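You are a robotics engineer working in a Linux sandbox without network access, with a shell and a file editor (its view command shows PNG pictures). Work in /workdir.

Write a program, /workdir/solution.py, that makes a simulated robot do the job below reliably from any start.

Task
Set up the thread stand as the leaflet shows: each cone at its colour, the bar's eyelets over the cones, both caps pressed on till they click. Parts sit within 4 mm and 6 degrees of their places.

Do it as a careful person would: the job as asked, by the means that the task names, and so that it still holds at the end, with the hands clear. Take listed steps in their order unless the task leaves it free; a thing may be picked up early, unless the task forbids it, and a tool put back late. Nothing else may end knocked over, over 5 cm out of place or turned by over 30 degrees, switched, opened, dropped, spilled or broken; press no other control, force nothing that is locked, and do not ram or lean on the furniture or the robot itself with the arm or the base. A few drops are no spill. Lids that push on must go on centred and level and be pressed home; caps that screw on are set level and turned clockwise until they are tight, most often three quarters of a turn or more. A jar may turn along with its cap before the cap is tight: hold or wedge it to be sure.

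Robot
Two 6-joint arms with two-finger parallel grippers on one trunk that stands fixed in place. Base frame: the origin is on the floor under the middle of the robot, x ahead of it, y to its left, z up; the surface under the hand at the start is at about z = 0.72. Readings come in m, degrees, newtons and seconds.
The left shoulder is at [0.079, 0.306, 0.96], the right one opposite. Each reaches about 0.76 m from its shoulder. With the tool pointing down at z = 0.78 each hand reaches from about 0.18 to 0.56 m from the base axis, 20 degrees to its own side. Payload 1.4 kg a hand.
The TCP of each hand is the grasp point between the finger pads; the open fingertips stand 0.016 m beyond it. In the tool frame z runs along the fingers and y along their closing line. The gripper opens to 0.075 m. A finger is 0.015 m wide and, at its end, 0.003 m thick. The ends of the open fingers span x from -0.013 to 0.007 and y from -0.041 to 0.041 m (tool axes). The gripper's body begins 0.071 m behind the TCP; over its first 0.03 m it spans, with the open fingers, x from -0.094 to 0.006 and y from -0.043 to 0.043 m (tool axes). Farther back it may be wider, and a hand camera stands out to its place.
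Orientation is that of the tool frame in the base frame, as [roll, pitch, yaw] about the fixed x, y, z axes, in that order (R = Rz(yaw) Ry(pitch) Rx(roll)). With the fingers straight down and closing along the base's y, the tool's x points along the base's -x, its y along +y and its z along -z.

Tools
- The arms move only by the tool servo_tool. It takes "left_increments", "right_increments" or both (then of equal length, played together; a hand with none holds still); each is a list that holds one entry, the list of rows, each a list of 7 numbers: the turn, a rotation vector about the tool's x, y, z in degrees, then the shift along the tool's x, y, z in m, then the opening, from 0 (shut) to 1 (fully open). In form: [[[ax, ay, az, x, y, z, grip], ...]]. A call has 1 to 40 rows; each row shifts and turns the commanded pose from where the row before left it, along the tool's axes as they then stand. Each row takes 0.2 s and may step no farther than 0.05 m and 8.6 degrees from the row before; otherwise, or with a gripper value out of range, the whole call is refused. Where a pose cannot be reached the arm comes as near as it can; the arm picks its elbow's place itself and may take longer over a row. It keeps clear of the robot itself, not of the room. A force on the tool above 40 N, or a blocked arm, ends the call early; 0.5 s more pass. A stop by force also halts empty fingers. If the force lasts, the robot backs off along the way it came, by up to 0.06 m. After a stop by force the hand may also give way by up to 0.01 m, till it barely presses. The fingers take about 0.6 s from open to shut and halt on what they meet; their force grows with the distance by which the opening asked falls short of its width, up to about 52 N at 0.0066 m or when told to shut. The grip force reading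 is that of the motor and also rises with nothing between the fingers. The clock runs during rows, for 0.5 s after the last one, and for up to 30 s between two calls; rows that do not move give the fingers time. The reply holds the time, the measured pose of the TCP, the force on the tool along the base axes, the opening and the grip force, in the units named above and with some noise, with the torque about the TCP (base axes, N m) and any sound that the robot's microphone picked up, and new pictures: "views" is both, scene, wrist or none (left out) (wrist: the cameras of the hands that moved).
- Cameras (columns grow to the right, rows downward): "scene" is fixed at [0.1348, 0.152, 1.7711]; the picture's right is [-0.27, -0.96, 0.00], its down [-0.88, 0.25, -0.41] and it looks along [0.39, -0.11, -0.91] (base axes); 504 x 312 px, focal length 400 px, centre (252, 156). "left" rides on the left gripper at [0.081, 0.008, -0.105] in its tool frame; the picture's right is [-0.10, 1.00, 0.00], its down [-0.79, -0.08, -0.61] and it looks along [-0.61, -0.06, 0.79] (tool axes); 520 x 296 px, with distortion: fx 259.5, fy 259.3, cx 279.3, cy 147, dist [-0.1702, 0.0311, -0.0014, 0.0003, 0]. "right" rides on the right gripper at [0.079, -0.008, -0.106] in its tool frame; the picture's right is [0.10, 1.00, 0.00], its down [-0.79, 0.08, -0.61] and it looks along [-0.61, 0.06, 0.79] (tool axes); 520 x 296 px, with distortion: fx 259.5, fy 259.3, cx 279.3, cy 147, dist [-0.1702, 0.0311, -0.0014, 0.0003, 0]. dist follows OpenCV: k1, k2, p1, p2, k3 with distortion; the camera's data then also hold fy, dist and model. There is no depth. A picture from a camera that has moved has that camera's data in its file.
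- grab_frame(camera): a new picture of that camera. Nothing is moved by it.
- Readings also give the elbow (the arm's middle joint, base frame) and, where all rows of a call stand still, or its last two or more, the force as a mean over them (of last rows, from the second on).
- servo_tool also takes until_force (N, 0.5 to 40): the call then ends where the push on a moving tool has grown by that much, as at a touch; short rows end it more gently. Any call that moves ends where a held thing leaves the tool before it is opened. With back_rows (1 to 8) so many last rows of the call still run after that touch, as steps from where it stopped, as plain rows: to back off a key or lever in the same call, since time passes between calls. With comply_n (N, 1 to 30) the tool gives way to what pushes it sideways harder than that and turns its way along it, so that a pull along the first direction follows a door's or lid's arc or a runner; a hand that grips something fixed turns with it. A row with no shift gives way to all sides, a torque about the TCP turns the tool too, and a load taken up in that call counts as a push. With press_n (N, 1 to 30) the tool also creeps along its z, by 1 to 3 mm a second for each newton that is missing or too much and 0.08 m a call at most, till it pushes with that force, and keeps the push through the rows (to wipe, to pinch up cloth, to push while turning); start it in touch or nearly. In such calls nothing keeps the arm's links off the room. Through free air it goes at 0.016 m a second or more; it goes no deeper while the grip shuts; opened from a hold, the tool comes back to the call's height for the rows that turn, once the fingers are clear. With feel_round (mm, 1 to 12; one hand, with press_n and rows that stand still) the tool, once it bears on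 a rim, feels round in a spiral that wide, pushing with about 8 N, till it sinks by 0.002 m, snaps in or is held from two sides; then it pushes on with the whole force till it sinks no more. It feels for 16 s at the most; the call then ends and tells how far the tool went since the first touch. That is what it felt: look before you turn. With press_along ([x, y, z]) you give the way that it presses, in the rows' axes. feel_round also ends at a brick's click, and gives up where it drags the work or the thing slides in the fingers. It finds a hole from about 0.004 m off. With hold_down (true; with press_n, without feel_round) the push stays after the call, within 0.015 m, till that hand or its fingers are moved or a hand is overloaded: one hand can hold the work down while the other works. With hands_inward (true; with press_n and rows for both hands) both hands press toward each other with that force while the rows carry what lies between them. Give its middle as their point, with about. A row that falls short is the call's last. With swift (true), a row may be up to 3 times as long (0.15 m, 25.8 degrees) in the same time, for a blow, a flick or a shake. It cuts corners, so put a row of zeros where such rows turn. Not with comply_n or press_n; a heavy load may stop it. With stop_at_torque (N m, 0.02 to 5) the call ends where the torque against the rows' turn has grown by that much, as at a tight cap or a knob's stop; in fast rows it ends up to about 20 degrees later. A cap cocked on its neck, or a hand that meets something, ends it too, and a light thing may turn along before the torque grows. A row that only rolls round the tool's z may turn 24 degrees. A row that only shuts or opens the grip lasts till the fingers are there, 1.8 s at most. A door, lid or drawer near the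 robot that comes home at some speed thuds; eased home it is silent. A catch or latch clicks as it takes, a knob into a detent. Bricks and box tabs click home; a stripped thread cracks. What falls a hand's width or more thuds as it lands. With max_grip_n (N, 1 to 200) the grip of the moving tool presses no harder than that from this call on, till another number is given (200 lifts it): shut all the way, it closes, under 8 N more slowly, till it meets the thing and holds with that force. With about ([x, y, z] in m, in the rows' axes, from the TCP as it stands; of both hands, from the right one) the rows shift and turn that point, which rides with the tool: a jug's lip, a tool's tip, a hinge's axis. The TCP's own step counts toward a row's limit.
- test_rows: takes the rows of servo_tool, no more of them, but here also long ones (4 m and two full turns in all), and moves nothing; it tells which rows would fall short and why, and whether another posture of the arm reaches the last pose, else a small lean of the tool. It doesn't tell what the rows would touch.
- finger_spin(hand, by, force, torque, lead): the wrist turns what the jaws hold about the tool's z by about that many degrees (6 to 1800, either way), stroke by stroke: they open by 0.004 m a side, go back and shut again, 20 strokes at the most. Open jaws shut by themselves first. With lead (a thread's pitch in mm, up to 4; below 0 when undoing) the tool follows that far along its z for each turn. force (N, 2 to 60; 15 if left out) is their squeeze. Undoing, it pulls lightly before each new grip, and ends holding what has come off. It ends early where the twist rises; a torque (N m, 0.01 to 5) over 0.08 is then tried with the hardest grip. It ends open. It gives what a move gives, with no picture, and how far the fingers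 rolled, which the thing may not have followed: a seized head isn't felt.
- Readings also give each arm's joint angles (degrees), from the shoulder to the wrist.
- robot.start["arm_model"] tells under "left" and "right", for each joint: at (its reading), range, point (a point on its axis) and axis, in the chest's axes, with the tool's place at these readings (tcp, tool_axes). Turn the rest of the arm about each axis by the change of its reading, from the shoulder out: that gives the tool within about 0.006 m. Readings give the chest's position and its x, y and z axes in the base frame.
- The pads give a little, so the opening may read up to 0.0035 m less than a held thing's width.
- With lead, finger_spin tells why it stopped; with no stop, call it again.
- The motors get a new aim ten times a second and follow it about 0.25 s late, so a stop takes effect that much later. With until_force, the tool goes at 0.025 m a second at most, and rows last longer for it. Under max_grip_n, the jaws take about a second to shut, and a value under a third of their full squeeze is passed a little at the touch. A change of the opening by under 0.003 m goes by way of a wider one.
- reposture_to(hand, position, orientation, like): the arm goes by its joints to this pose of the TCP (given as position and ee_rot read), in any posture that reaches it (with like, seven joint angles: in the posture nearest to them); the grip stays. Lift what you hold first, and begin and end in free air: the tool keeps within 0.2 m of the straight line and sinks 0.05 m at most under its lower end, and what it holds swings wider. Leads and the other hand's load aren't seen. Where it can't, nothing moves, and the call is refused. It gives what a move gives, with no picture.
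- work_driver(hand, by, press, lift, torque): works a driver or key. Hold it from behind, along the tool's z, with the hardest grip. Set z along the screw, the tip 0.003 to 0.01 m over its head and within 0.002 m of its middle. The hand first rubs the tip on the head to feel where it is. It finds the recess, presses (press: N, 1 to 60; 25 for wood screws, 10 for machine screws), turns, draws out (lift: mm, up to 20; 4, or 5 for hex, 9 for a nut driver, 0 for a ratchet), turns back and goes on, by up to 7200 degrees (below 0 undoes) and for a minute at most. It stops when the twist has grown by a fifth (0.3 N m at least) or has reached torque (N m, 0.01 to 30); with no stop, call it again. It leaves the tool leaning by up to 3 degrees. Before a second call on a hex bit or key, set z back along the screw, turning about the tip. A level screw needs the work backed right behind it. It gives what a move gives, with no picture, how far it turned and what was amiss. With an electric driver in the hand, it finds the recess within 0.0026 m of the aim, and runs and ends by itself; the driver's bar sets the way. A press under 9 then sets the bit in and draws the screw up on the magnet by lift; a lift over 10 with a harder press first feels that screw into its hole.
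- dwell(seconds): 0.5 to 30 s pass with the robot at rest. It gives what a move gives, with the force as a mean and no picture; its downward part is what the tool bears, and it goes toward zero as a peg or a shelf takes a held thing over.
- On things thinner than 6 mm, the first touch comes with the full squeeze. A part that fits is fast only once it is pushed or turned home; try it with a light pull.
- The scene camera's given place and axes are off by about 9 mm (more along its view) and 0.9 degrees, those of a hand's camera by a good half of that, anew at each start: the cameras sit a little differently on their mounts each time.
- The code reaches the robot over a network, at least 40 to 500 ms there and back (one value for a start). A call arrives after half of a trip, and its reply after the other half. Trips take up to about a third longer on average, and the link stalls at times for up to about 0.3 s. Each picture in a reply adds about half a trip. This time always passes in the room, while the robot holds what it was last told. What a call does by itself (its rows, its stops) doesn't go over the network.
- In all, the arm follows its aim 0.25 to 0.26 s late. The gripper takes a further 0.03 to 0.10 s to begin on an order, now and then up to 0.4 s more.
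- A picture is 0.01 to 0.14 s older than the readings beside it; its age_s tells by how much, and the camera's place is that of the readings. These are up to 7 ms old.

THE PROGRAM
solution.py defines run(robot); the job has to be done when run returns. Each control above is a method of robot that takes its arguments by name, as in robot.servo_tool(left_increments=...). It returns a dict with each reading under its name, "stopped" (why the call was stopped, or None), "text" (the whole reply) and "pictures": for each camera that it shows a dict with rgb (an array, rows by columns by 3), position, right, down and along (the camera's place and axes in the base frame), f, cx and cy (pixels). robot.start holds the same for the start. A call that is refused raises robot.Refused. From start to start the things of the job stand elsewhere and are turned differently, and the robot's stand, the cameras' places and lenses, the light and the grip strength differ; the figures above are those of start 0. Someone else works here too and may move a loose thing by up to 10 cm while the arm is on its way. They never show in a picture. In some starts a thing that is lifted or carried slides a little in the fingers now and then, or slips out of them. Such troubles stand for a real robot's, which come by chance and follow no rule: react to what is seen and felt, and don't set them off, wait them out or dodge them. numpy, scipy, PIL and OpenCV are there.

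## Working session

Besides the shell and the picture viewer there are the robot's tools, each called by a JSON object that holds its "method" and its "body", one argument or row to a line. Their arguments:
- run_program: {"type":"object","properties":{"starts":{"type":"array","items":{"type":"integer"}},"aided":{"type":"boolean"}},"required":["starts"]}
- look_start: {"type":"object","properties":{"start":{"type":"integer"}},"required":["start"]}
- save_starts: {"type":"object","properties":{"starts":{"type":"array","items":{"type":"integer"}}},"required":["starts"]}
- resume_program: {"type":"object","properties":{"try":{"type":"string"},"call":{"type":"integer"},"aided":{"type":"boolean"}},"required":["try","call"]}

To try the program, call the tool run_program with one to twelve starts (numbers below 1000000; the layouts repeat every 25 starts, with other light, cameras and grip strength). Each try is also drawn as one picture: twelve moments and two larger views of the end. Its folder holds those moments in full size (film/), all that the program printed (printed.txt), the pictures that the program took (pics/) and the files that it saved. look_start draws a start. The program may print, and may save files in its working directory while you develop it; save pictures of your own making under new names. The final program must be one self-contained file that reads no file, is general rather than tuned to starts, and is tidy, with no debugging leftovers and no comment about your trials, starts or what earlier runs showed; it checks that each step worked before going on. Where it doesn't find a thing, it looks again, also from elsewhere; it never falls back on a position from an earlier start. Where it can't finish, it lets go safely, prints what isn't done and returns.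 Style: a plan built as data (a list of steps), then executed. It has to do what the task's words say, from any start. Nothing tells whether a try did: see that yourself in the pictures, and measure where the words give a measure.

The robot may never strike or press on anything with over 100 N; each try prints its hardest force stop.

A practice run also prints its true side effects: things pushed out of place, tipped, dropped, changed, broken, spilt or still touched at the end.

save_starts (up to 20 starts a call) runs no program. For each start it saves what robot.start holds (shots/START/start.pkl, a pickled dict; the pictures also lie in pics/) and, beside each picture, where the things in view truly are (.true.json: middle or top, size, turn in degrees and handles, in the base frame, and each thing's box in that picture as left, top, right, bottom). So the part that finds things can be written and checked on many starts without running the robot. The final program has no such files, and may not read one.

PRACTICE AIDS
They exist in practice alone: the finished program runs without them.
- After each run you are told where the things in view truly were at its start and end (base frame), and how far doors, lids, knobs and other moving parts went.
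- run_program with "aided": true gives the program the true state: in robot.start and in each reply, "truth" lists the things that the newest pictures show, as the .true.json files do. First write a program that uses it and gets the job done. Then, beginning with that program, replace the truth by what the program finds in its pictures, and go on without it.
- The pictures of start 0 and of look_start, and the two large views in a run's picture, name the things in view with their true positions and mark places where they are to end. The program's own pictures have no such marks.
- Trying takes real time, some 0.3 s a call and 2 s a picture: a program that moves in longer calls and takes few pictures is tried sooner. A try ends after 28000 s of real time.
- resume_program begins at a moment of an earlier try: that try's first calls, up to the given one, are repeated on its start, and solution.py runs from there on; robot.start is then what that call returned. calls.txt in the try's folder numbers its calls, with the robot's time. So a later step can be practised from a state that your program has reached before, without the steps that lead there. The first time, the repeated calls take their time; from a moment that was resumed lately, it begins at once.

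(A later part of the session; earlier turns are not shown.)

View /workdir/v/a.png

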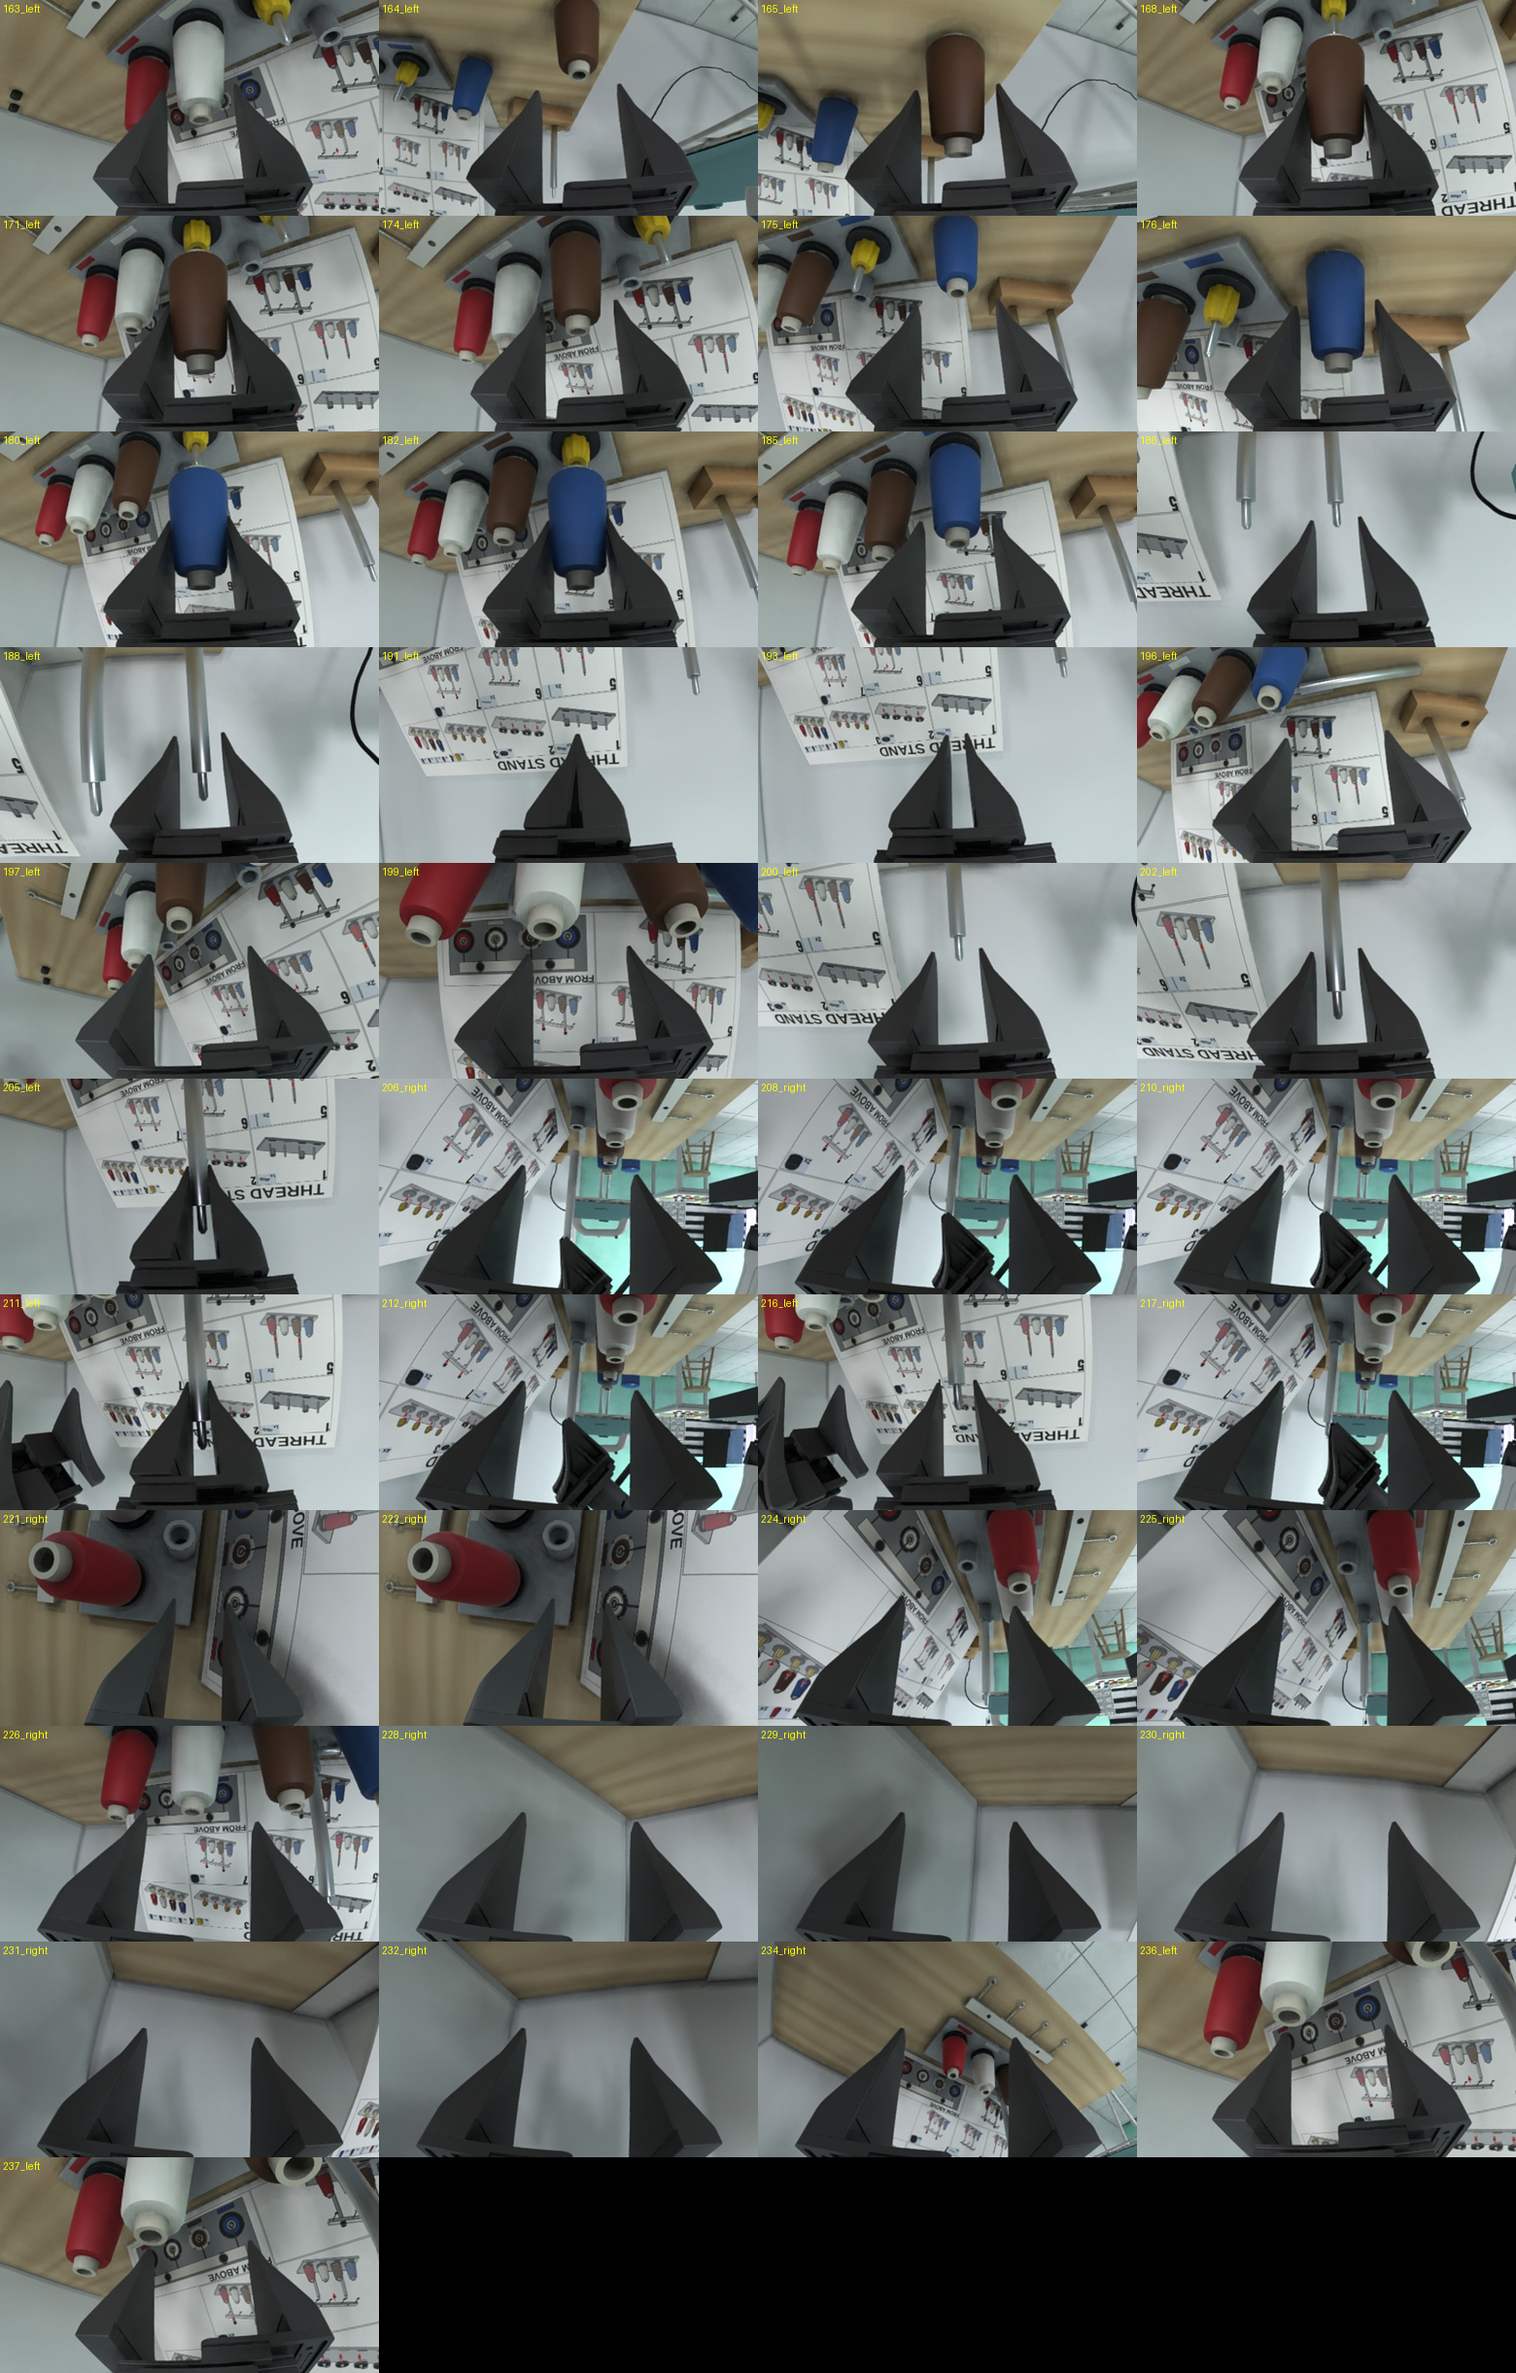

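```bash
cd /workdir; cat harness.py build.py x4.py ck.py dev.py t60.py; ls runs/031_start134 | head -40
```

```text
# ======== development harness (not part of the final program)
import pickle, os, sys, time, traceback, glob
np.set_printoptions(suppress=True, linewidth=170, precision=2)
class _Log:
    def __init__(s, robot): s.r = robot; s.start = robot.start; s.Refused = robot.Refused; s.log = [('start', {}, robot.start)]
    def __getattr__(s, n):
        f = getattr(s.r, n)
        def g(**k):
            try: r = f(**k)
            except s.Refused as e: _say(None, 'REFUSED', n, e); raise
            s.log.append((n, k, r))
            if r.get('stopped'): _say(None, 'STOPPED', r['stopped'])
            for l in r['text'].split('\n'):
                if any(w in l.lower() for w in ('sound', 'click', 'thud', 'heard', 'fell short', 'microphone')): _say(None, 'TEXT', l)
            return r
        return g
class _P(pickle.Pickler):
    def persistent_id(s, o):
        if isinstance(o, _Log): return 'robot'
        if isinstance(o, type) and o.__name__ in globals() and globals()[o.__name__] is o: return 'class ' + o.__name__
class _OldGrip:
    def __new__(c, *a): return Grip(*(a[:7] + a[8:] if len(a) == 9 else a))
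class _U(pickle.Unpickler):
    def persistent_load(s, i): return _G['robot'] if i == 'robot' else _OldGrip if i == 'class Grip' else globals()[i[6:]]
_G = dict(base=0, views=[], notes=[])
def _n(): return _G['base'] + len(_G['robot'].log) - 1
def _say(self, *w): print(_n(), *w, file=_G['out'], flush=True)
def _checkpoint(self):
    os.makedirs('ck', exist_ok=True); r = self.mover.reply; self.mover.reply = {k: v for k, v in r.items() if k != 'pictures'}
    with open('ck/%d.pkl' % _n(), 'wb') as f: _P(f).dump(self)
    _say(None, 'CHECKPOINT t=%.0f real=%.0f' % (r['time'], time.time() - _G['t0']))
_see = Scene.see
def _see2(self, arm, data, *a, **k):
    _G['notes'] = []; v = _see(self, arm, data, *a, **k)
    _G['views'].append(dict(n=_n(), side=arm.side, data=data, camera=arm.camera.pose.copy(), mount=arm.camera.local.copy(), opening=arm.opening, notes=_G['notes'],
        things=[(t.kind, t.pose.copy(), v.get(t), isinstance(t.parent, Arm), t.seat is not None) for t in self.things]))
    bad = [n for n in _G['notes'] if n[3] >= 0 and n[5] in [id(t) for t, x in v.items() if x is False]]
    if bad: _say(None, '   misses', [n[:5] for n in bad])
    return v
Scene.see = _see2; Job.say = _say; Job.checkpoint = _checkpoint
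Scene.note = lambda s, t, f, b, sh: _G['notes'].append((t.kind, round(float(f.score), 2), f.count, round(float(b), 1), round(sh, 2), id(t)))
def _patch(job):
    S = job.scene; job.watch = None
    for t in [t for t in S.things if t.kind == 'trunk']: S.remove(t)
    if not hasattr(S, 'leaflet'):
        S.leaflet = [t for t in S.things if t.kind == 'leaflet'][0]; S.leaflet_votes = -100 * np.abs(place_of(LEAFLET_PLACES)[:, Y]); S.leaflet.local = LEAFLET_PLACES[50]
    for a in job.scene.arms:
        if not hasattr(a, 'rest'): a.rest = a.true_frames(REST * (np.sign(a.root[1, 3]), 1, 1, 1, 1, 1))
def run(robot):
    robot = _G['robot'] = _Log(robot); _G['out'] = open('out.txt', 'w'); _G['t0'] = time.time()
    try:
        if RESUME:
            _G['base'] = RESUME[1]; job = _U(open('/workdir/runs/%s/ck/%d.pkl' % RESUME, 'rb')).load()
            _patch(job)
        else: job = Job(robot)
        job.work()
    except BaseException as e:
        traceback.print_exc(file=_G['out']); print('ENDED BY', repr(e)[:200])
    finally:
        pickle.dump([(n, k, {a: b for a, b in r.items() if a != 'pictures' or i == 0}) for i, (n, k, r) in enumerate(robot.log)], open('log.pkl', 'wb'))
        pickle.dump(_G['views'], open('views.pkl', 'wb')); _say(None, 'END real=%.0f' % (time.time() - _G['t0'])); _G['out'].close()
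# build.py [final] | [RUN CALL] [extra.py]
import glob,sys,re,ast,collections
s=''.join(open(f).read() for f in sorted(glob.glob('/workdir/src/[a-y]_*.py')))
a=sys.argv[1:]; extra=''.join(open(x).read() for x in a if x.endswith('.py')); a=[x for x in a if not x.endswith('.py')]
if a!=['final']: s+=open('/workdir/harness.py').read()+'RESUME=%r\n'%((a[0],int(a[1])) if a else None,)+extra
else:
    s=re.sub(r'    def (say|checkpoint|note)\(self.*\):\n        pass\n\n','',s)
    s=re.sub(r'^ *(self\.(say|checkpoint|note)\(.*|before = (thing|arm.held)\.local)\n','',s,flags=re.M)
    s=re.sub(r'UNITS = .*\n\n\n','',s)
    names=collections.Counter(re.findall(r'[A-Za-z_]\w*',s))
    print('used once:',[n for x in ast.walk(ast.parse(s)) for n in ([x.name] if isinstance(x,(ast.FunctionDef,ast.ClassDef)) else [x.id] if isinstance(x,ast.Name) and isinstance(x.ctx,ast.Store) else [x.attr] if isinstance(x,ast.Attribute) and isinstance(x.ctx,ast.Store) else []) if names[n]<2])
    for f in ast.walk(ast.parse(s)):
        if isinstance(f,ast.FunctionDef):
            st={x.id for x in ast.walk(f) if isinstance(x,ast.Name) and isinstance(x.ctx,ast.Store)}|{x.arg for x in f.args.args}
            un=st-{x.id for x in ast.walk(f) if isinstance(x,ast.Name) and isinstance(x.ctx,ast.Load)}-{'_','self'}
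            if un: print('unused in',f.name,un)
    print('long:',[(i+1,len(l)) for i,l in enumerate(s.split('\n')) if len(l)>120])
open('/workdir/solution.py','w').write(s); compile(s,'s','exec')

# forced drops at random (experiment)
_start=int(os.getcwd().split('start')[-1]); _r=np.random.default_rng(_start)
DROPS={k:[int(_r.integers(n)),_r.uniform(0.15,1)] for k,n in dict(pad=4,holder=4,cone=4,mast=2,bar=1,cap=2).items() if _r.uniform()<0.6}
if RESUME: DROPS={k:v for k,v in DROPS.items() if k in os.environ.get('KEEP','')}
_travel=Mover.travel; _trace=Mover.trace
def _travel2(self,arm,*a,**k):
    _G['drop']=None
    if arm.held is not None and (kind:=arm.held.kind.split()[-1]) in DROPS:
        DROPS[kind][0]-=1
        if DROPS[kind][0]<0: _G['drop']=DROPS.pop(kind)[1]
    try: _travel(self,arm,*a,**k)
    finally: _G['drop']=None
def _trace2(self,arm,path,free,snap):
    share=_G.pop('drop',None)
    if not share: return _trace(self,arm,path,free,snap)
    P=place_of(forward(np.array(path))[:,6]); d=np.r_[0,np.cumsum(norm(np.diff(P,axis=0),axis=1))]; k=min(len(path)-1,max(2,int(np.searchsorted(d,share*d[-1]))))
    _trace(self,arm,path[:k],False,False); arm.grip=min(1,(arm.opening+0.014)/WIDEST); _trace(self,arm,path[k:k+1],False,False); self.set_grip(arm,0)
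    _say(None,'FORCED DROP',arm.held.kind,'%.2f'%share,apply(inverse(self.scene.base.pose),place_of(arm.held.pose))/MM); arm.adrift=True
    raise Mishap('the held thing left the tool')
Mover.travel=_travel2; Mover.trace=_trace2
_do=Job.do_stage
def _do2(self,stage):
    need={'holder':'pad','cone':'holder'}.get(stage[0].part)
    if need: stage=[s for s in stage if (need,s.index) in self.seated]
    try: _do(self,stage)
    except Stuck as e:
        _say(None,'STUCK',e); print('STUCK',e)
        if stage[0].part in('mast','bar','cap'): raise
        self.scene.leads.clear()
        for k in WANTED:
            if k.endswith(stage[0].part): WANTED[k]=min(WANTED[k],self.scene.count(k))
Job.do_stage=_do2
exec(open("/workdir/dev.py").read())
class _OldGrip:
    def __new__(c, *a): return Grip(*(a[:7] + a[8:] if len(a) == 9 else a))
class _U(pickle.Unpickler):
    def persistent_load(s, i): return None if i == 'robot' else _OldGrip if i == 'class Grip' else globals()[i[6:]]
def ck(run,n):
    J=_U(open(glob.glob(f'/workdir/runs/{run}*/ck/{n}.pkl')[0],'rb')).load(); S=J.scene
    for t in [t for t in S.things if t.kind=='trunk']: S.remove(t)
    if not hasattr(S,'leaflet'): S.leaflet=[t for t in S.things if t.kind=='leaflet'][0]; S.leaflet_votes=-100*np.abs(place_of(LEAFLET_PLACES)[:,Y]); S.leaflet.local=LEAFLET_PLACES[50]
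    J.watch=None
    return J
import glob,pickle,json,sys,os,time
for _f in sorted(glob.glob('/workdir/src/[a-y]_*.py')): exec(compile(open(_f).read(),_f,'exec'))
np.set_printoptions(suppress=True,linewidth=170,precision=2)
from lv import sheet
U=np.array([1e3]*3+[1/DEG]*3)
def load(run): return pickle.load(open(glob.glob(f'/workdir/runs/{run}*/log.pkl')[0],'rb'))
def draw(pic,items,s=2,crop=None,text=''):
    im=cv2.resize(pic.rgb.astype(np.uint8)[...,::-1],None,fx=s,fy=s,interpolation=cv2.INTER_CUBIC)
    for shape,T,*o in items:
        col=o[1] if len(o)>1 else (0,255,0)
        for u in pic.outline(shape,T,o[0] if o else ())[1]: cv2.circle(im,tuple(np.round(((u+.5)*s-.5)*8).astype(int)),6,col,-1,cv2.LINE_AA,3)
    if crop is not None:
        x0,y0,x1,y1=[int(max(0,c*s)) for c in crop]; im=im[y0:y1,x0:x1]
    im=np.ascontiguousarray(im[::-1,::-1]); cv2.putText(im,text,(3,14),0,0.5,(0,255,255),1); return im
exec(open('ck.py').read())
from PIL import Image
import copy
def data_of(run,name):
    d=json.load(open(f'runs/{run}/pics/{name}.json')); d['rgb']=np.array(Image.open(f'runs/{run}/pics/{name}.png').convert('RGB')); return d
log=load('030_start84'); st=log[0][2]
def pose_arm(arm,d,opening):
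    M=shift(d['position']); M[:3,:3]=Rotation.from_matrix(np.c_[d['right'],d['down'],d['along']]).as_matrix()
    p=st['pictures'][arm.side]; M0=shift(p['position']); M0[:3,:3]=Rotation.from_matrix(np.c_[p['right'],p['down'],p['along']]).as_matrix()
    T=M@inverse(inverse(arm.read_pose(st))@M0)
    arm.q=backward(inverse(arm.root)@T); arm.slack[:]=0; arm.strain[:]=0; arm.opening=opening
    arm.errors[24:30]=0; arm.belief.fade(arm.slots[24:30],0,np.diag(DRIFT**2)); arm.refresh()
if __name__=='__main__':
    ims=[]
    for name,op in (('225_left',0.0245),('226_left',0.0335),('227_left',0.0335),('240_left',0.0245)):
        J=ck('030_start84',191); S=J.scene; arm=S.arms[1]
        m=[t for t in S.things if t.kind=='mast' and t.parent is S.base][0]
        d=data_of('029_start84',name); pose_arm(arm,d,op)
        local=m.local.copy(); S.belief.reset(m,S.base,local,spread(np.array([0.5,0.5,2]),np.array([0.7,0.7,0])))
        notes=[]; S.note=lambda t,f,b,sh: notes.append((t.kind,round(f.score,2),f.count,round(b,1),round(sh,2)))
        v=S.see(arm,d,focus=m,shifts=[spread(np.array([1,1,10]),np.array([2,2,0]))])
        print(name,v.get(m),to_twist(inverse(local)@m.local)*U,notes)
        pic=Picture(d); pic.mask_gripper(inverse(arm.camera.local),op)
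        ims.append(draw(pic,[(t.shape,inverse(arm.camera.pose)@t.pose) for t in S.things if t.kind not in FIXTURES],s=1.5,text=name))
    cv2.imwrite('v/a.png',np.vstack([np.hstack(ims[:2]),np.hstack(ims[2:])]))
calls.txt
ck
film
film.png
log.pkl
out.txt
pics
printed.txt
solution.py
views.pkl
```

```bash
cd /workdir && cat src/c_see.py
```

```text
# ---------------------------------------------------------------- pictures

Fit = namedtuple('Fit', 'pose weight pull score count')
SWELL = 0.3  # pixels by which blur may move a whole outline out or in


def merit(fit):
    return (fit.score - 0.35) * fit.count


class Picture:
    """One picture of a hand camera. All points given to it are in the camera's own frame."""

    def __init__(self, data):
        self.rgb = data['rgb'].astype(np.float32)
        self.size = np.array(self.rgb.shape[1::-1])
        self.focal = np.array([data['f'], data.get('fy', data['f'])])
        self.centre = np.array([data['cx'], data['cy']])
        self.lens = np.array(data.get('dist', np.zeros(5)), float)
        self.masked = np.zeros(self.rgb.shape[:2], np.uint8)
        self.maps = {}
        self.tint = None

    def pixels(self, points):
        depth = np.maximum(points[..., 2], 1e-3)
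        x, y = points[..., 0] / depth, points[..., 1] / depth
        k1, k2, p1, p2, k3 = self.lens
        r2 = x * x + y * y
        radial = 1 + r2 * (k1 + r2 * (k2 + r2 * k3))
        bent = np.stack([x * radial + 2 * p1 * x * y + p2 * (r2 + 2 * x * x),
                         y * radial + 2 * p2 * x * y + p1 * (r2 + 2 * y * y)], -1)
        return np.clip(bent * self.focal + self.centre, -9999, 9999)

    def cells(self, pixels, border=3):
        """Rows and columns of the pixels, and which of them show the room."""
        ok = ((pixels > border) & (pixels < self.size - 1 - border)).all(-1)
        index = np.where(ok[..., None], pixels, 0).round().astype(int)
        return index[..., 1], index[..., 0], ok & (self.masked[index[..., 1], index[..., 0]] == 0)

    def mask_gripper(self, tool, opening):
        for corners in both_fingers(np.r_[FINGER, FINGER_ROOT], opening) + [PALM]:
            rim = np.concatenate([np.linspace(a, b, 5) for a, b in zip(corners, np.roll(corners, -1, 0))])
            cv2.fillPoly(self.masked, [self.pixels(apply(tool, rim * MM)).round().astype(np.int32)], 1)
        self.masked = cv2.dilate(self.masked, np.ones((5, 5), np.uint8))

    def outline(self, shape, pose, blockers=(), anywhere=False):
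        """The shape's edge points that are in sight, with their pixels and their normals in the picture."""
        points, tangents = shape.edges(place_of(inverse(pose)))
        seen = apply(pose, points)
        pixels = self.pixels(seen)
        ok = (seen[:, 2] > 0.02) & (self.cells(pixels)[2] | anywhere) & self.unblocked(seen, blockers)
        along = self.pixels(apply(pose, points[ok] + 1e-4 * tangents[ok])) - pixels[ok]
        return points[ok], pixels[ok], along[:, ::-1] * (-1, 1) / (norm(along, axis=1, keepdims=True) + 1e-12)

    @staticmethod
    def unblocked(points, blockers):
        free = np.ones(len(points), bool)
        for shape, pose, margin in blockers:
            back = inverse(pose)
            free &= ~shape.hides(place_of(back), apply(back, points), margin)
        return free

    def slopes(self, pose, points, normals):
        """How far the edge points move along their normals for a twist of the shape."""
        moved = self.pixels(apply(pose, points + 1e-5 * np.r_[np.zeros((1, 3)), np.eye(3)][:, None]))
        slope = ((moved[1:] - moved[0]) * normals).sum(2).T / 1e-5
        return np.c_[slope, np.cross(points, slope)]

    def steps_across(self, pixels, normals, reach):
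        """The places and heights of the colour steps along each normal."""
        offsets = np.arange(-reach - 2, reach + 2.01, 0.5)
        grid = (pixels[:, None, None] + offsets[:, None, None] * normals[:, None, None]
                + np.array([-1, 0, 1])[:, None] * (normals[:, ::-1] * (1, -1))[:, None, None])
        values = cv2.remap(self.rgb, grid.reshape(len(pixels), -1, 2).astype(np.float32), None,
                           cv2.INTER_CUBIC, borderMode=cv2.BORDER_REPLICATE)
        values = values.reshape(len(pixels), -1, 3, 3).mean(2)
        height = norm(values[:, 3:] - values[:, :-3], axis=2)
        before, here, after = height[:, :-2], height[:, 1:-1], height[:, 2:]
        peak = (here > before) & (here >= after)
        finer = 0.25 * (before - after) / np.minimum(before - 2 * here + after, -1e-6)
        return offsets[1:-4] + 0.75 + np.where(peak, finer, 0), np.where(peak, here, 0)

    def fit(self, shape, expected, doubt, blockers=(), start=None, slack=3.0):
        """Draws the shape's outline onto the picture's edges, from slack pixels off."""
        pose = expected if start is None else start
        for width in [w for w in (4.0, 2.5, 1.6) if w <= slack] + [1.1, 0.7]:
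            points, pixels, normals = self.outline(shape, pose, blockers)
            if len(points) < 6:
                return Fit(pose, np.zeros((6, 6)), np.zeros(6), 0.0, 0)
            offsets, heights = self.steps_across(pixels, normals, np.ceil(2.5 * width))
            strength = np.minimum(heights / 12, 1) ** 2 * np.sqrt(np.minimum(heights / 40, 1))
            slopes, home, step = self.slopes(pose, points, normals), to_twist(inverse(pose) @ expected), np.zeros(6)
            for _ in range(4):
                belief = strength * np.exp(-0.5 * ((offsets - (slopes @ step)[:, None]) / width) ** 2)
                total = belief.sum(1)
                trust = total / (total + 0.15)
                swelling = trust @ slopes / (trust.sum() + (width / SWELL) ** 2)
                weighted = (slopes - swelling).T * trust / width ** 2
                weight, pull = weighted @ slopes, weighted @ ((belief * offsets).sum(1) / (total + 1e-9))
                step = home + doubt @ np.linalg.solve(np.eye(6) + weight @ doubt, pull - weight @ home)
            pose = pose @ from_twist(step)
        return Fit(pose, weight, pull - weight @ step, trust.mean(), len(trust))

    def edge_map(self, blur):
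        """For eight directions, how near each pixel lies to an edge across that direction."""
        if blur not in self.maps:
            smooth = cv2.GaussianBlur(self.rgb, (0, 0), 0.8)
            gx, gy = cv2.Sobel(smooth, cv2.CV_32F, 1, 0) / 8, cv2.Sobel(smooth, cv2.CV_32F, 0, 1) / 8
            xx, xy, yy = (gx * gx).sum(2), (gx * gy).sum(2), (gy * gy).sum(2)
            strength = np.minimum(np.sqrt(xx + yy) / 10, 1) * (self.masked == 0)
            angle = 0.5 * np.arctan2(2 * xy, xx - yy)
            layers = [(strength * np.cos(angle - k * np.pi / 8) ** 8).astype(np.float32) for k in range(8)]
            self.maps[blur] = np.array([cv2.GaussianBlur(cv2.dilate(layer, np.ones((blur, blur), np.uint8)),
                                                         (0, 0), blur / 3) for layer in layers])
        return self.maps[blur]

    def edge_scores(self, shape, typical, poses, blur, blockers=()):
        """How well the outline, as it looks at a typical pose, meets edges at each of the poses."""
        points, _, normals = self.outline(shape, typical, blockers, anywhere=True)
        every = max(1, len(points) // 70)
        direction = np.round(bearing(normals[::every]) / (np.pi / 8)).astype(int) % 8
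        rows, columns, ok = self.cells(self.pixels(apply(poses, points[::every])))
        return ((self.edge_map(blur)[direction, rows, columns] - 0.35) * ok).sum(1) / max(1, len(direction))

    def step_scores(self, shape, typical, poses, blockers):
        """Like edge_scores, for an outline between two plain areas; thin printed lines don't count."""
        points, _, normals = self.outline(shape, typical, blockers)
        pixels, logs = self.pixels(apply(poses, points)), np.log(cv2.medianBlur(self.rgb, 5) + 6)
        sides = [self.cells(pixels + side * normals) for side in (-2, 2)]
        steps = norm(logs[sides[0][:2]] - logs[sides[1][:2]], axis=-1) * sides[0][2] * sides[1][2]
        return np.sqrt(np.minimum(steps, 0.4)).sum(-1)

    def search(self, shape, expected, doubt, blockers=(), start=None, within=None, draws=1500, tries=3):
        """Like fit, for a shape whose place is known too roughly for that."""
        start = expected if start is None else start
        steps = np.random.default_rng(0).multivariate_normal(np.zeros(6), doubt if within is None else within,
                                                             draws, method='eigh', check_valid='ignore')
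        scores = self.edge_scores(shape, start, start @ from_twist(steps), 5, blockers)
        fits = [self.fit(shape, expected, doubt, blockers, start @ from_twist(steps[i]))
                for i in np.argsort(-scores)[:tries]]
        return max(fits, key=merit)

    def features(self):
        """Brightness and two hues for each pixel, as logarithms."""
        if 'features' not in self.maps:
            logs = np.log(cv2.GaussianBlur(self.rgb, (0, 0), 0.7) + 6)
            self.maps['features'] = logs @ np.array([[1 / 3, 1, 0.5], [1 / 3, -1, 0.5], [1 / 3, 0, -1]], np.float32)
        return self.maps['features']

    def colour_map(self, colour):
        """How much each pixel looks like the colour, measured against the table's."""
        if colour not in self.maps:
            if colour == 'vivid':
                self.maps[colour] = np.max([self.colour_map(c) for c in THREADS], 0)
            else:
                middle, width = COLOURS[colour]
                off = np.maximum(np.abs(self.features() - self.tint - middle) / width - 1, 0)
                self.maps[colour] = np.exp(-2 * (off ** 2).sum(2))
        return self.maps[colour]

    def colour_scores(self, shape, poses, blockers=()):
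        """The share of the shape's painted points that show their colour, and the share in sight."""
        scores, shares = [], []
        for colour, points in shape.probes:
            seen = apply(poses, points)
            rows, columns, ok = self.cells(self.pixels(seen))
            ok &= self.unblocked(seen.reshape(-1, 3), blockers).reshape(ok.shape)
            scores.append((self.colour_map(colour)[rows, columns] * ok).sum(-1) / np.maximum(ok.sum(-1), 1))
            shares.append(ok.mean(-1))
        return np.mean(scores, 0), np.mean(shares, 0)
```

```bash
cd /workdir && cat src/f_move.py; sed -n 1,75p src/d_belief.py
```

```text
# ---------------------------------------------------------------- moving

STIFFNESS = np.array([80.0, 80, 80, 10, 10, 10])
WIDEST = 0.075
WEIGHTS = {**dict.fromkeys(CONES, 0.55), 'mast': 0.5, 'bar': 0.5}
# Places that a route may lead by, from either of its ends: so far toward the shoulder, aside and up.
DETOURS = np.array([(back, 0, up) for up in (0, 0.03, 0.06, 0.1, 0.15) for back in (0, 0.05, 0.1, 0.17) if back or up]
                   + [(back, aside, back / 2) for back in (0.03, 0.1) for aside in (-0.04, 0.04)])


class Mishap(Exception):
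    """A step didn't go as planned."""


def eased(count):
    return (1 - np.cos(np.arange(1, count + 1) * np.pi / count)) / 2


def blended(a, b, shares):
    """Poses on the straight way from a to b."""
    return a @ from_twist(np.outer(shares, to_twist(inverse(a) @ b)))


def torques_for(q, point, force):
    """The joint torques for an upward force at a point of the tool frame."""
    frames = forward(q)
    push = force * frames[6, 2, :3]
    return jacobian(frames).T @ np.r_[push, np.cross(point, push)]


def sag(arm, q):
    """How far the weight of the held part bends the joints."""
    if arm.held is None:
        return 0
    return torques_for(q, apply(arm.held.local, arm.held.shape.middle), WEIGHTS.get(arm.held.kind, 0)) / STIFFNESS


def trailing(arm):
    """How far the joints trail their command, beyond their sag."""
    return arm.command - arm.q - sag(arm, arm.q)


class Mover:
    """Moves the arms by their joints, leading each joint by what its friction holds back."""

    def __init__(self, robot, scene):
        self.robot, self.scene = robot, scene
        self.reply = robot.start
        self.unseen = None
        self.clicked = False

    def call(self, control, **arguments):
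        self.unseen = None
        try:
            self.reply = control(**arguments)
        except self.robot.Refused as refusal:
            raise Mishap(str(refusal)) from refusal
        self.clicked |= any(sound in str(self.reply.get('heard')) for sound in ('snap', 'click'))
        return self.reply['stopped'] or ('a place is out of reach' if 'out of reach' in self.reply['text'] else None)

    def play(self, arm, commands, snap=False, **options):
        """Sends the joints through these commands, with a picture at the end if asked."""
        path = [arm.command]
        for command in commands:
            step = to_twist(inverse(forward(path[-1])[6]) @ forward(command)[6])
            count = int(max(norm(step[:3]) / 0.045, norm(step[3:]) / (7.5 * DEG))) + 1
            path += list(np.linspace(path[-1], command, count + 1)[1:])
        poses = forward(np.array(path))[:, 6]
        steps = [to_twist(step) for step in inverse(poses[:-1]) @ poses[1:]]
        rows = [[*map(float, step[3:] / DEG), *map(float, step[:3]), float(arm.grip)] for step in steps]
        for first in range(0, len(rows), 40):
            options[arm.side + '_increments'] = [rows[first:first + 40]]
            options['views'] = 'wrist' if snap and first + 40 >= len(rows) else 'none'
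            sent, stopped = path[first + 1:first + 41], self.call(self.robot.servo_tool, **options)
            arm.follow(self.reply, [] if stopped else sent)
            if stopped:
                arm.command, arm.adrift = arm.q.copy(), True
                raise Mishap(stopped)
            arm.command = sent[-1]
        self.unseen = arm if snap else None

    def anchor(self, arm):
        """Makes the pose that the arm has its commanded one, which isn't told at the start or after a stop."""
        if arm.adrift:
            self.play(arm, [arm.command])
            position, orientation, like = (self.reply[f'{arm.side}_{name}']
                                           for name in ('position', 'ee_rot', 'joint angles'))
            with contextlib.suppress(Mishap):
                self.call(self.robot.reposture_to, hand=arm.side, position=position, orientation=orientation, like=like)
                arm.command, arm.adrift = arm.q.copy(), False
                arm.follow(self.reply)

    def look(self, arm, **interests):
        """Takes in the picture that the last move ended with, or else a new one."""
        if self.unseen is not arm:
            self.play(arm, [arm.command], snap=True)
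        self.unseen = None
        return self.scene.see(arm, self.reply['pictures'][arm.side], **interests)

    def set_grip(self, arm, opening, **options):
        arm.grip = float(np.clip(opening / WIDEST, 0, 1))
        self.play(arm, [arm.command] * 2, **options)

    def trace(self, arm, path, free, snap):
        """Follows a path of joint readings that begins where the arm is; in free air it learns the joints' lag."""
        lead, slack, last, commands = np.clip(trailing(arm), *(1.5 * arm.lead)), arm.slack, arm.q, []
        for q in path:
            lead = np.where(q > last, np.minimum(lead + 30 * (q - last), np.maximum(lead, arm.lead[1])),
                            np.maximum(lead + 30 * (q - last), np.minimum(lead, arm.lead[0])))
            slack, last = np.clip(slack + (q - last) / (0.04 * DEG), -1, 1), q
            commands.append(q + lead + sag(arm, q) + (slack - arm.slack) * PLAY)
        last_stretch = path[-1] - np.array([arm.q] + list(path))[-12:]
        self.play(arm, commands + commands[-1:] * (8 if path[-1][2] < STRETCHED else 1), snap)
        if free and not arm.adrift:
            for side, way in enumerate((-1, 1)):
                steady = (np.diff(way * last_stretch, axis=0) < 1e-6).all(0) & (way * last_stretch[0] > 2 * DEG)
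                arm.lead[side] += 0.15 * steady * np.clip(trailing(arm) - arm.lead[side], -DEG, DEG)

    def glide(self, arm, *goals, pace=6 * MM, free=False, snap=False):
        """Takes the fingers along straight lines through the goals."""
        poses, here = [], arm.pose
        for goal in goals:
            step = to_twist(inverse(here) @ goal)
            count = int(max(norm(step[:3]) / pace, norm(step[3:]) / (pace * 4))) + 3
            poses, here = poses + list(blended(here, goal, eased(count))), goal
        path, room = arm.joints_for(np.array(poses), arm.slack)
        if room.min() < -9 * DEG:
            raise Mishap('a place is out of reach')
        self.trace(arm, path, free, snap)

    def bear(self, arm, point, force, rows=5):
        """Presses straight down at a point with so many newtons; 0 takes the push off again."""
        torques = torques_for(arm.q, apply(inverse(arm.pose), point), -1)
        command = arm.q + force * torques / STIFFNESS + FRICTION * np.tanh(20 * torques) * (force > 0)
        self.play(arm, list(np.linspace(arm.command, command, rows + 1)[1:]) + [command])

    def route(self, arm, goal, opening, ignore=()):
        """Joint readings to pass through on a way to the goal that keeps clear of everything."""
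        load = None if arm.held is None else apply(arm.held.local, arm.held.shape.hull)
        ends = np.array([arm.q, goal])
        poses = arm.true_frames(ends)[:, 6]
        end_gaps = self.scene.clearance(arm, ends, opening, ignore, load)
        vias = []
        for end, pose in zip(ends, poses):
            inward = turn(Z, bearing(place_of(arm.root) - place_of(pose)))
            q, room = arm.joints_for(shift(apply(inward, DETOURS)) @ pose)
            vias.append([tuple(end)] + [tuple(via) for via in q[room > 0]])

        @functools.cache
        def tip(q):
            return place_of(arm.true_frames(np.array(q))[6])

        @functools.cache
        def spare(a, b):
            q = np.linspace(a, b, int(max(norm(tip(a) - tip(b)) / 0.012, np.abs(np.subtract(a, b)).max() / 0.08)) + 2)
            away = norm(place_of(arm.true_frames(q)[:, 6:]) - place_of(poses), axis=2)
            need = np.minimum((end_gaps - MM + 0.25 * away).min(1), 0.016)
            return (self.scene.clearance(arm, q, opening, ignore, load) - need).min()

        ways = [(tuple(arm.q), a, b, tuple(goal)) for a in vias[0] for b in vias[1]]
        ways.sort(key=lambda way: sum(norm(tip(a) - tip(b)) + 0.02 for a, b in zip(way, way[1:]) if a != b))
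        for allowance in (0, 5 * MM, 10 * MM):
            for way in ways:
                if all(spare(way[i], way[i + 1]) > -allowance for i in (0, 2, 1)):
                    return [np.array(b) for a, b in zip(way, way[1:]) if a != b]
        raise Mishap('there is no free way')

    def travel(self, arm, goal, opening=None, ignore=(), snap=True):
        """Goes to a pose round whatever is in the way."""
        self.anchor(arm)
        q, room = arm.joints_for(goal, arm.slack)
        if room < -6 * DEG:
            raise Mishap('a place is out of reach')
        if self.scene.base is None:
            way = [q]
        else:
            way = self.route(arm, q, max(arm.opening, opening or 0), ignore)
        if opening is not None:
            arm.grip = opening / WIDEST
        path = [arm.q]
        for via in way:
            step = to_twist(inverse(forward(path[-1])[6]) @ forward(via)[6])
            count = int(max(norm(step[:3]) / 0.028, norm(step[3:]) / (4.7 * DEG))) + 3
            path += list(path[-1] + np.outer(eased(count), via - path[-1])) + [via]
        self.trace(arm, path[1:] or path, True, snap)


# ---------------------------------------------------------------- what the robot believes

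class Belief:
    """A Kalman filter over a tree of poses. Doubts are twists in each pose's own axes."""

    def __init__(self):
        self.doubt = np.zeros((0, 0))
        self.members = []

    def add(self, member, doubt):
        member.slots = len(self.doubt) + np.arange(len(doubt))
        self.doubt = np.pad(self.doubt, (0, len(doubt)))
        self.members.append(member)
        self.loosen(member, doubt)
        return member

    def remove(self, member):
        self.members.remove(member)
        self.doubt = np.delete(np.delete(self.doubt, member.slots, 0), member.slots, 1)
        for other in self.members:
            other.slots = other.slots - len(member.slots) * (other.slots > member.slots[0])

    def loosen(self, member, doubt):
        self.doubt[np.ix_(member.slots, member.slots)] += doubt

    def fade(self, slots, keep, doubt):
        """Keeps only a share of what is known about these slots, and adds new doubt."""
        self.doubt[slots] *= keep
        self.doubt[:, slots] *= keep
        self.doubt[np.ix_(slots, slots)] += doubt

    def reset(self, thing, parent, local, doubt):
        thing.parent, thing.local = parent, local
        self.fade(thing.slots, 0, doubt)

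    def slopes(self, member):
        out = np.zeros((6, len(self.doubt)))
        if member is not None:
            if member.parent is not None:
                out = adjoint(inverse(member.local)) @ self.slopes(member.parent)
            out[:, member.slots] += member.own_slopes()
        return out

    def relative(self, origin, member):
        """The member's pose as seen from origin (None is the room), and its slopes over the state."""
        pose = member.pose if origin is None else inverse(origin.pose) @ member.pose
        return pose, self.slopes(member) - adjoint(inverse(pose)) @ self.slopes(origin)

    def doubt_between(self, origin, member):
        slopes = self.relative(origin, member)[1]
        return slopes @ self.doubt @ slopes.T

    def attach(self, thing, parent):
        """From now on the thing rides with this parent."""
        local, slopes = self.relative(parent, thing)
        change = np.eye(len(self.doubt))
        change[thing.slots] = slopes
        self.doubt = change @ self.doubt @ change.T
        thing.parent, thing.local = parent, local

    def spin(self, thing, angle):
        """Turns the frame of a round thing about its axis, which changes nothing."""
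        change = np.eye(len(self.doubt))
        change[np.ix_(thing.slots, thing.slots)] = adjoint(turn(Z, -angle))
        self.doubt = change @ self.doubt @ change.T
        thing.local = thing.local @ turn(Z, angle)

    def surprise(self, origin, member, measured, weight):
        """The squared distance, in standard deviations, of a measured pose from the expected one."""
        pose, slopes = self.relative(origin, member)
        off = to_twist(inverse(pose) @ measured)
        return off @ np.linalg.solve(np.eye(6) + weight @ slopes @ self.doubt @ slopes.T, weight @ off)

    def absorb(self, origin, member, measured, weight, pull=np.zeros(6)):
```

```bash
cd /workdir && for f in runs/*/printed.txt; do case $f in runs/018*|runs/025*) continue;; esac; grep -H -E "left the tool|has slipped|Stopped" $f | cut -c1-170; done; grep -l "left the tool" runs/*/out.txt; for s in 134 113 124 132 116 119; do echo == $s; grep -E "== \('(mast|bar|cap)'" -B1 runs/031_start$s/out.txt | grep -v "^--" | cut -c1-150; done; python -c "import cv2; print(cv2.__version__, hasattr(cv2,'createLineSegmentDetector'))"; nproc
```

```text
runs/014_start29/printed.txt:ENDED BY Mishap('stopped in row 10 (right hand): the held thing left the tool; the commanded pose is now the measured one')
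runs/019_start34/printed.txt:Stopped, as no holder is in sight and in reach. Not done: holder 4, cone 4, cone 3, cone 2, cone 1, mast 1, mast 2, bar 1, cap 1, cap 2.
runs/019_start41/printed.txt:Stopped, as no holder is in sight and in reach. Not done: holder 4, cone 4, cone 3, cone 2, cone 1, mast 1, mast 2, bar 1, cap 1, cap 2.
runs/022_start34/printed.txt:Stopped, as no holder is in sight and in reach. Not done: holder 4, cone 4, cone 3, cone 2, cone 1, mast 1, mast 2, bar 1, cap 1, cap 2.
runs/026_start109/printed.txt:Stopped, as no holder is in sight and in reach. Not done: holder 4, cone 4, cone 3, cone 2, cone 1, mast 1, mast 2, bar 1, cap 1, cap 2.
runs/028_start24/printed.txt:MISHAP pad the bar has slipped
runs/029_start84/printed.txt:Trying again (bar): stopped in row 14 (left hand): the held thing left the tool; the commanded pose is now the measured one.
runs/029_start84/printed.txt:Trying again (bar): the bar has slipped.
runs/029_start84/printed.txt:Stopped, as no cap is in sight and in reach. Not done: cap 1.
runs/032_start89/printed.txt:Trying again (mast): stopped in row 15 (left hand): the held thing left the tool; the commanded pose is now the measured one.
runs/032_start89/printed.txt:Stopped, as no mast is in sight and in reach. Not done: mast 2, bar 1, cap 1, cap 2.
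runs/032_start91/printed.txt:Trying again (holder): the holder has slipped.
runs/032_start91/printed.txt:Trying again (holder): the holder has slipped.
runs/032_start93/printed.txt:Trying again (cone): stopped in row 12 (left hand): the held thing left the tool; the commanded pose is now the measured one.
runs/032_start94/printed.txt:Trying again (cone): stopped in row 13 (left hand): the held thing left the tool; the commanded pose is now the measured one.
runs/014_start29/out.txt
runs/018_start1/out.txt
runs/018_start4/out.txt
runs/025_start100/out.txt
runs/025_start101/out.txt
runs/025_start102/out.txt
runs/025_start103/out.txt
runs/025_start104/out.txt
runs/025_start105/out.txt
runs/025_start106/out.txt
runs/025_start107/out.txt
runs/025_start108/out.txt
runs/025_start109/out.txt
runs/025_start110/out.txt
runs/025_start111/out.txt
runs/026_start109/out.txt
== 134
179 CHECKPOINT t=755 real=1198
179 == ('mast', 0) direct left (0, 0, 148) cost 0.06 tilt 55 [0.73 0.35 0.72] lean 0
196 CHECKPOINT t=809 real=1286
196 == ('mast', 1) direct left (0, 0, 148) cost 0.12 tilt 68 [0.76 0.41 0.72] lean 0
215 CHECKPOINT t=872 real=1387
215 == ('bar', 0) direct left (-31, 37.5, 7.6) cost 0.56 tilt 35 [0.47 0.06 0.72] lean 0
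228 CHECKPOINT t=921 real=1454
228 == ('cap', 1) direct right (0, 0, 10) cost 0.28 tilt 45 [ 0.56 -0.25  0.72] lean 0
243 CHECKPOINT t=967 real=1521
243 == ('cap', 0) ('relay', array([ 0.45, -0.01,  0.72]), np.float64(0.0)) right (0, 0, 10) cost 0.65 tilt 25 [ 0.38 -0.36  0.72] lean 0
251 CHECKPOINT t=1012 real=1585
251 == ('cap', 0) direct left (0, 0, 10) cost 0.24 tilt 35 [ 0.45 -0.01  0.72] lean 0
== 113
168 CHECKPOINT t=598 real=933
168 == ('mast', 0) direct left (0, 0, 148) cost 0.04 tilt 50 [0.64 0.35 0.72] lean 0
187 CHECKPOINT t=657 real=1049
187 == ('mast', 1) direct left (0, 0, 148) cost 0.05 tilt 50 [0.65 0.42 0.72] lean 0
220 CHECKPOINT t=747 real=1210
220 == ('bar', 0) ('relay', array([0.42, 0.35, 0.72]), np.float64(0.0)) left (0, 0, 8.5) cost 0.96 tilt 25 [0.4  0.02 0.72] lean 0
231 CHECKPOINT t=790 real=1267
231 == ('bar', 0) direct left (-31, 37.5, 7.6) cost 0.55 tilt 35 [0.42 0.35 0.72] lean 0
242 CHECKPOINT t=824 real=1323
242 == ('cap', 1) direct right (0, 0, 10) cost 0.27 tilt 45 [ 0.56 -0.32  0.72] lean 0
262 CHECKPOINT t=880 real=1409
262 == ('cap', 0) ('relay', array([ 0.45, -0.04,  0.72]), np.float64(0.0)) right (0, 0, 10) cost 0.77 tilt 25 [ 0.37 -0.38  0.72] lean 0
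270 CHECKPOINT t=922 real=1470
270 == ('cap', 0) direct left (0, 0, 10) cost 0.32 tilt 35 [ 0.45 -0.04  0.72] lean 0
== 124
151 CHECKPOINT t=584 real=890
151 == ('mast', 0) direct left (0, 0, 148) cost 0.03 tilt 50 [0.6  0.25 0.72] lean 0
167 CHECKPOINT t=635 real=973
167 == ('mast', 1) direct left (0, 0, 148) cost 0.06 tilt 50 [0.58 0.32 0.72] lean 0
190 CHECKPOINT t=715 real=1111
190 == ('bar', 0) ('relay', array([ 0.4 , -0.35,  0.72]), np.float64(0.0)) right (0, 0, 8.5) cost 0.92 tilt 25 [ 0.36 -0.04  0.72] lean 0
200 CHECKPOINT t=758 real=1169
200 == ('bar', 0) direct right (-31, -37.5, 7.6) cost 0.50 tilt 25 [ 0.4  -0.35  0.72] lean 0
211 CHECKPOINT t=796 real=1226
211 == ('cap', 0) direct right (0, 0, 10) cost 0.35 tilt 45 [ 0.46 -0.36  0.72] lean 0
221 CHECKPOINT t=831 real=1281
221 == ('cap', 1) direct right (0, 0, 10) cost 0.19 tilt 30 [ 0.51 -0.3   0.72] lean 0
== 132
159 CHECKPOINT t=627 real=911
159 == ('mast', 0) direct left (0, 0, 148) cost 0.02 tilt 50 [0.65 0.35 0.72] lean 0
179 CHECKPOINT t=694 real=1032
179 == ('mast', 1) direct left (0, 0, 148) cost 0.02 tilt 50 [0.64 0.28 0.72] lean 0
200 CHECKPOINT t=764 real=1142
200 == ('bar', 0) direct left (-31, 37.5, 7.6) cost 0.55 tilt 25 [0.4  0.04 0.72] lean 0
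212 CHECKPOINT t=807 real=1205
212 == ('cap', 0) direct right (0, 0, 10) cost 0.34 tilt 48 [ 0.57 -0.23  0.72] lean 0
226 CHECKPOINT t=853 real=1287
226 == ('cap', 1) direct right (0, 0, 10) cost 0.19 tilt 35 [ 0.47 -0.25  0.72] lean 0
== 116
147 CHECKPOINT t=581 real=865
147 == ('mast', 0) direct left (0, 0, 148) cost 0.04 tilt 50 [0.64 0.3  0.72] lean 0
165 CHECKPOINT t=641 real=969
165 == ('mast', 1) direct left (0, 0, 148) cost 0.05 tilt 50 [0.66 0.37 0.72] lean 0
180 CHECKPOINT t=694 real=1054
180 == ('bar', 0) ('relay', array([0.43, 0.21, 0.72]), np.float64(0.0)) left (0, 0, 8.5) cost 0.97 tilt 25 [0.35 0.03 0.72] lean 0
190 CHECKPOINT t=735 real=1108
190 == ('bar', 0) direct left (-31, 37.5, 7.6) cost 0.53 tilt 30 [0.43 0.21 0.72] lean 0
202 CHECKPOINT t=777 real=1175
202 == ('cap', 0) direct right (0, 0, 10) cost 0.35 tilt 48 [ 0.51 -0.24  0.72] lean 0
215 CHECKPOINT t=820 real=1247
215 == ('cap', 1) direct right (0, 0, 10) cost 0.51 tilt 45 [ 0.36 -0.44  0.72] lean 0
== 119
154 CHECKPOINT t=553 real=824
154 == ('mast', 0) direct left (0, 0, 148) cost 0.05 tilt 50 [0.7  0.32 0.72] lean 0
172 CHECKPOINT t=610 real=930
172 == ('mast', 1) direct left (0, 0, 148) cost 0.08 tilt 57 [0.73 0.25 0.72] lean 0
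189 CHECKPOINT t=661 real=1017
189 == ('bar', 0) ('relay', array([0.47, 0.23, 0.72]), np.float64(0.0)) left (0, 0, 8.5) cost 1.01 tilt 25 [0.39 0.02 0.72] lean 0
199 CHECKPOINT t=703 real=1073
199 == ('bar', 0) direct left (-31, 37.5, 7.6) cost 0.61 tilt 45 [0.47 0.23 0.72] lean 0
209 CHECKPOINT t=736 real=1125
209 == ('cap', 0) direct right (0, 0, 10) cost 0.75 tilt 50 [ 0.47 -0.39  0.72] lean 0
224 CHECKPOINT t=786 real=1210
224 == ('cap', 1) direct right (0, 0, 10) cost 0.24 tilt 40 [ 0.42 -0.25  0.72] lean 0
4.12.0 True
2
```

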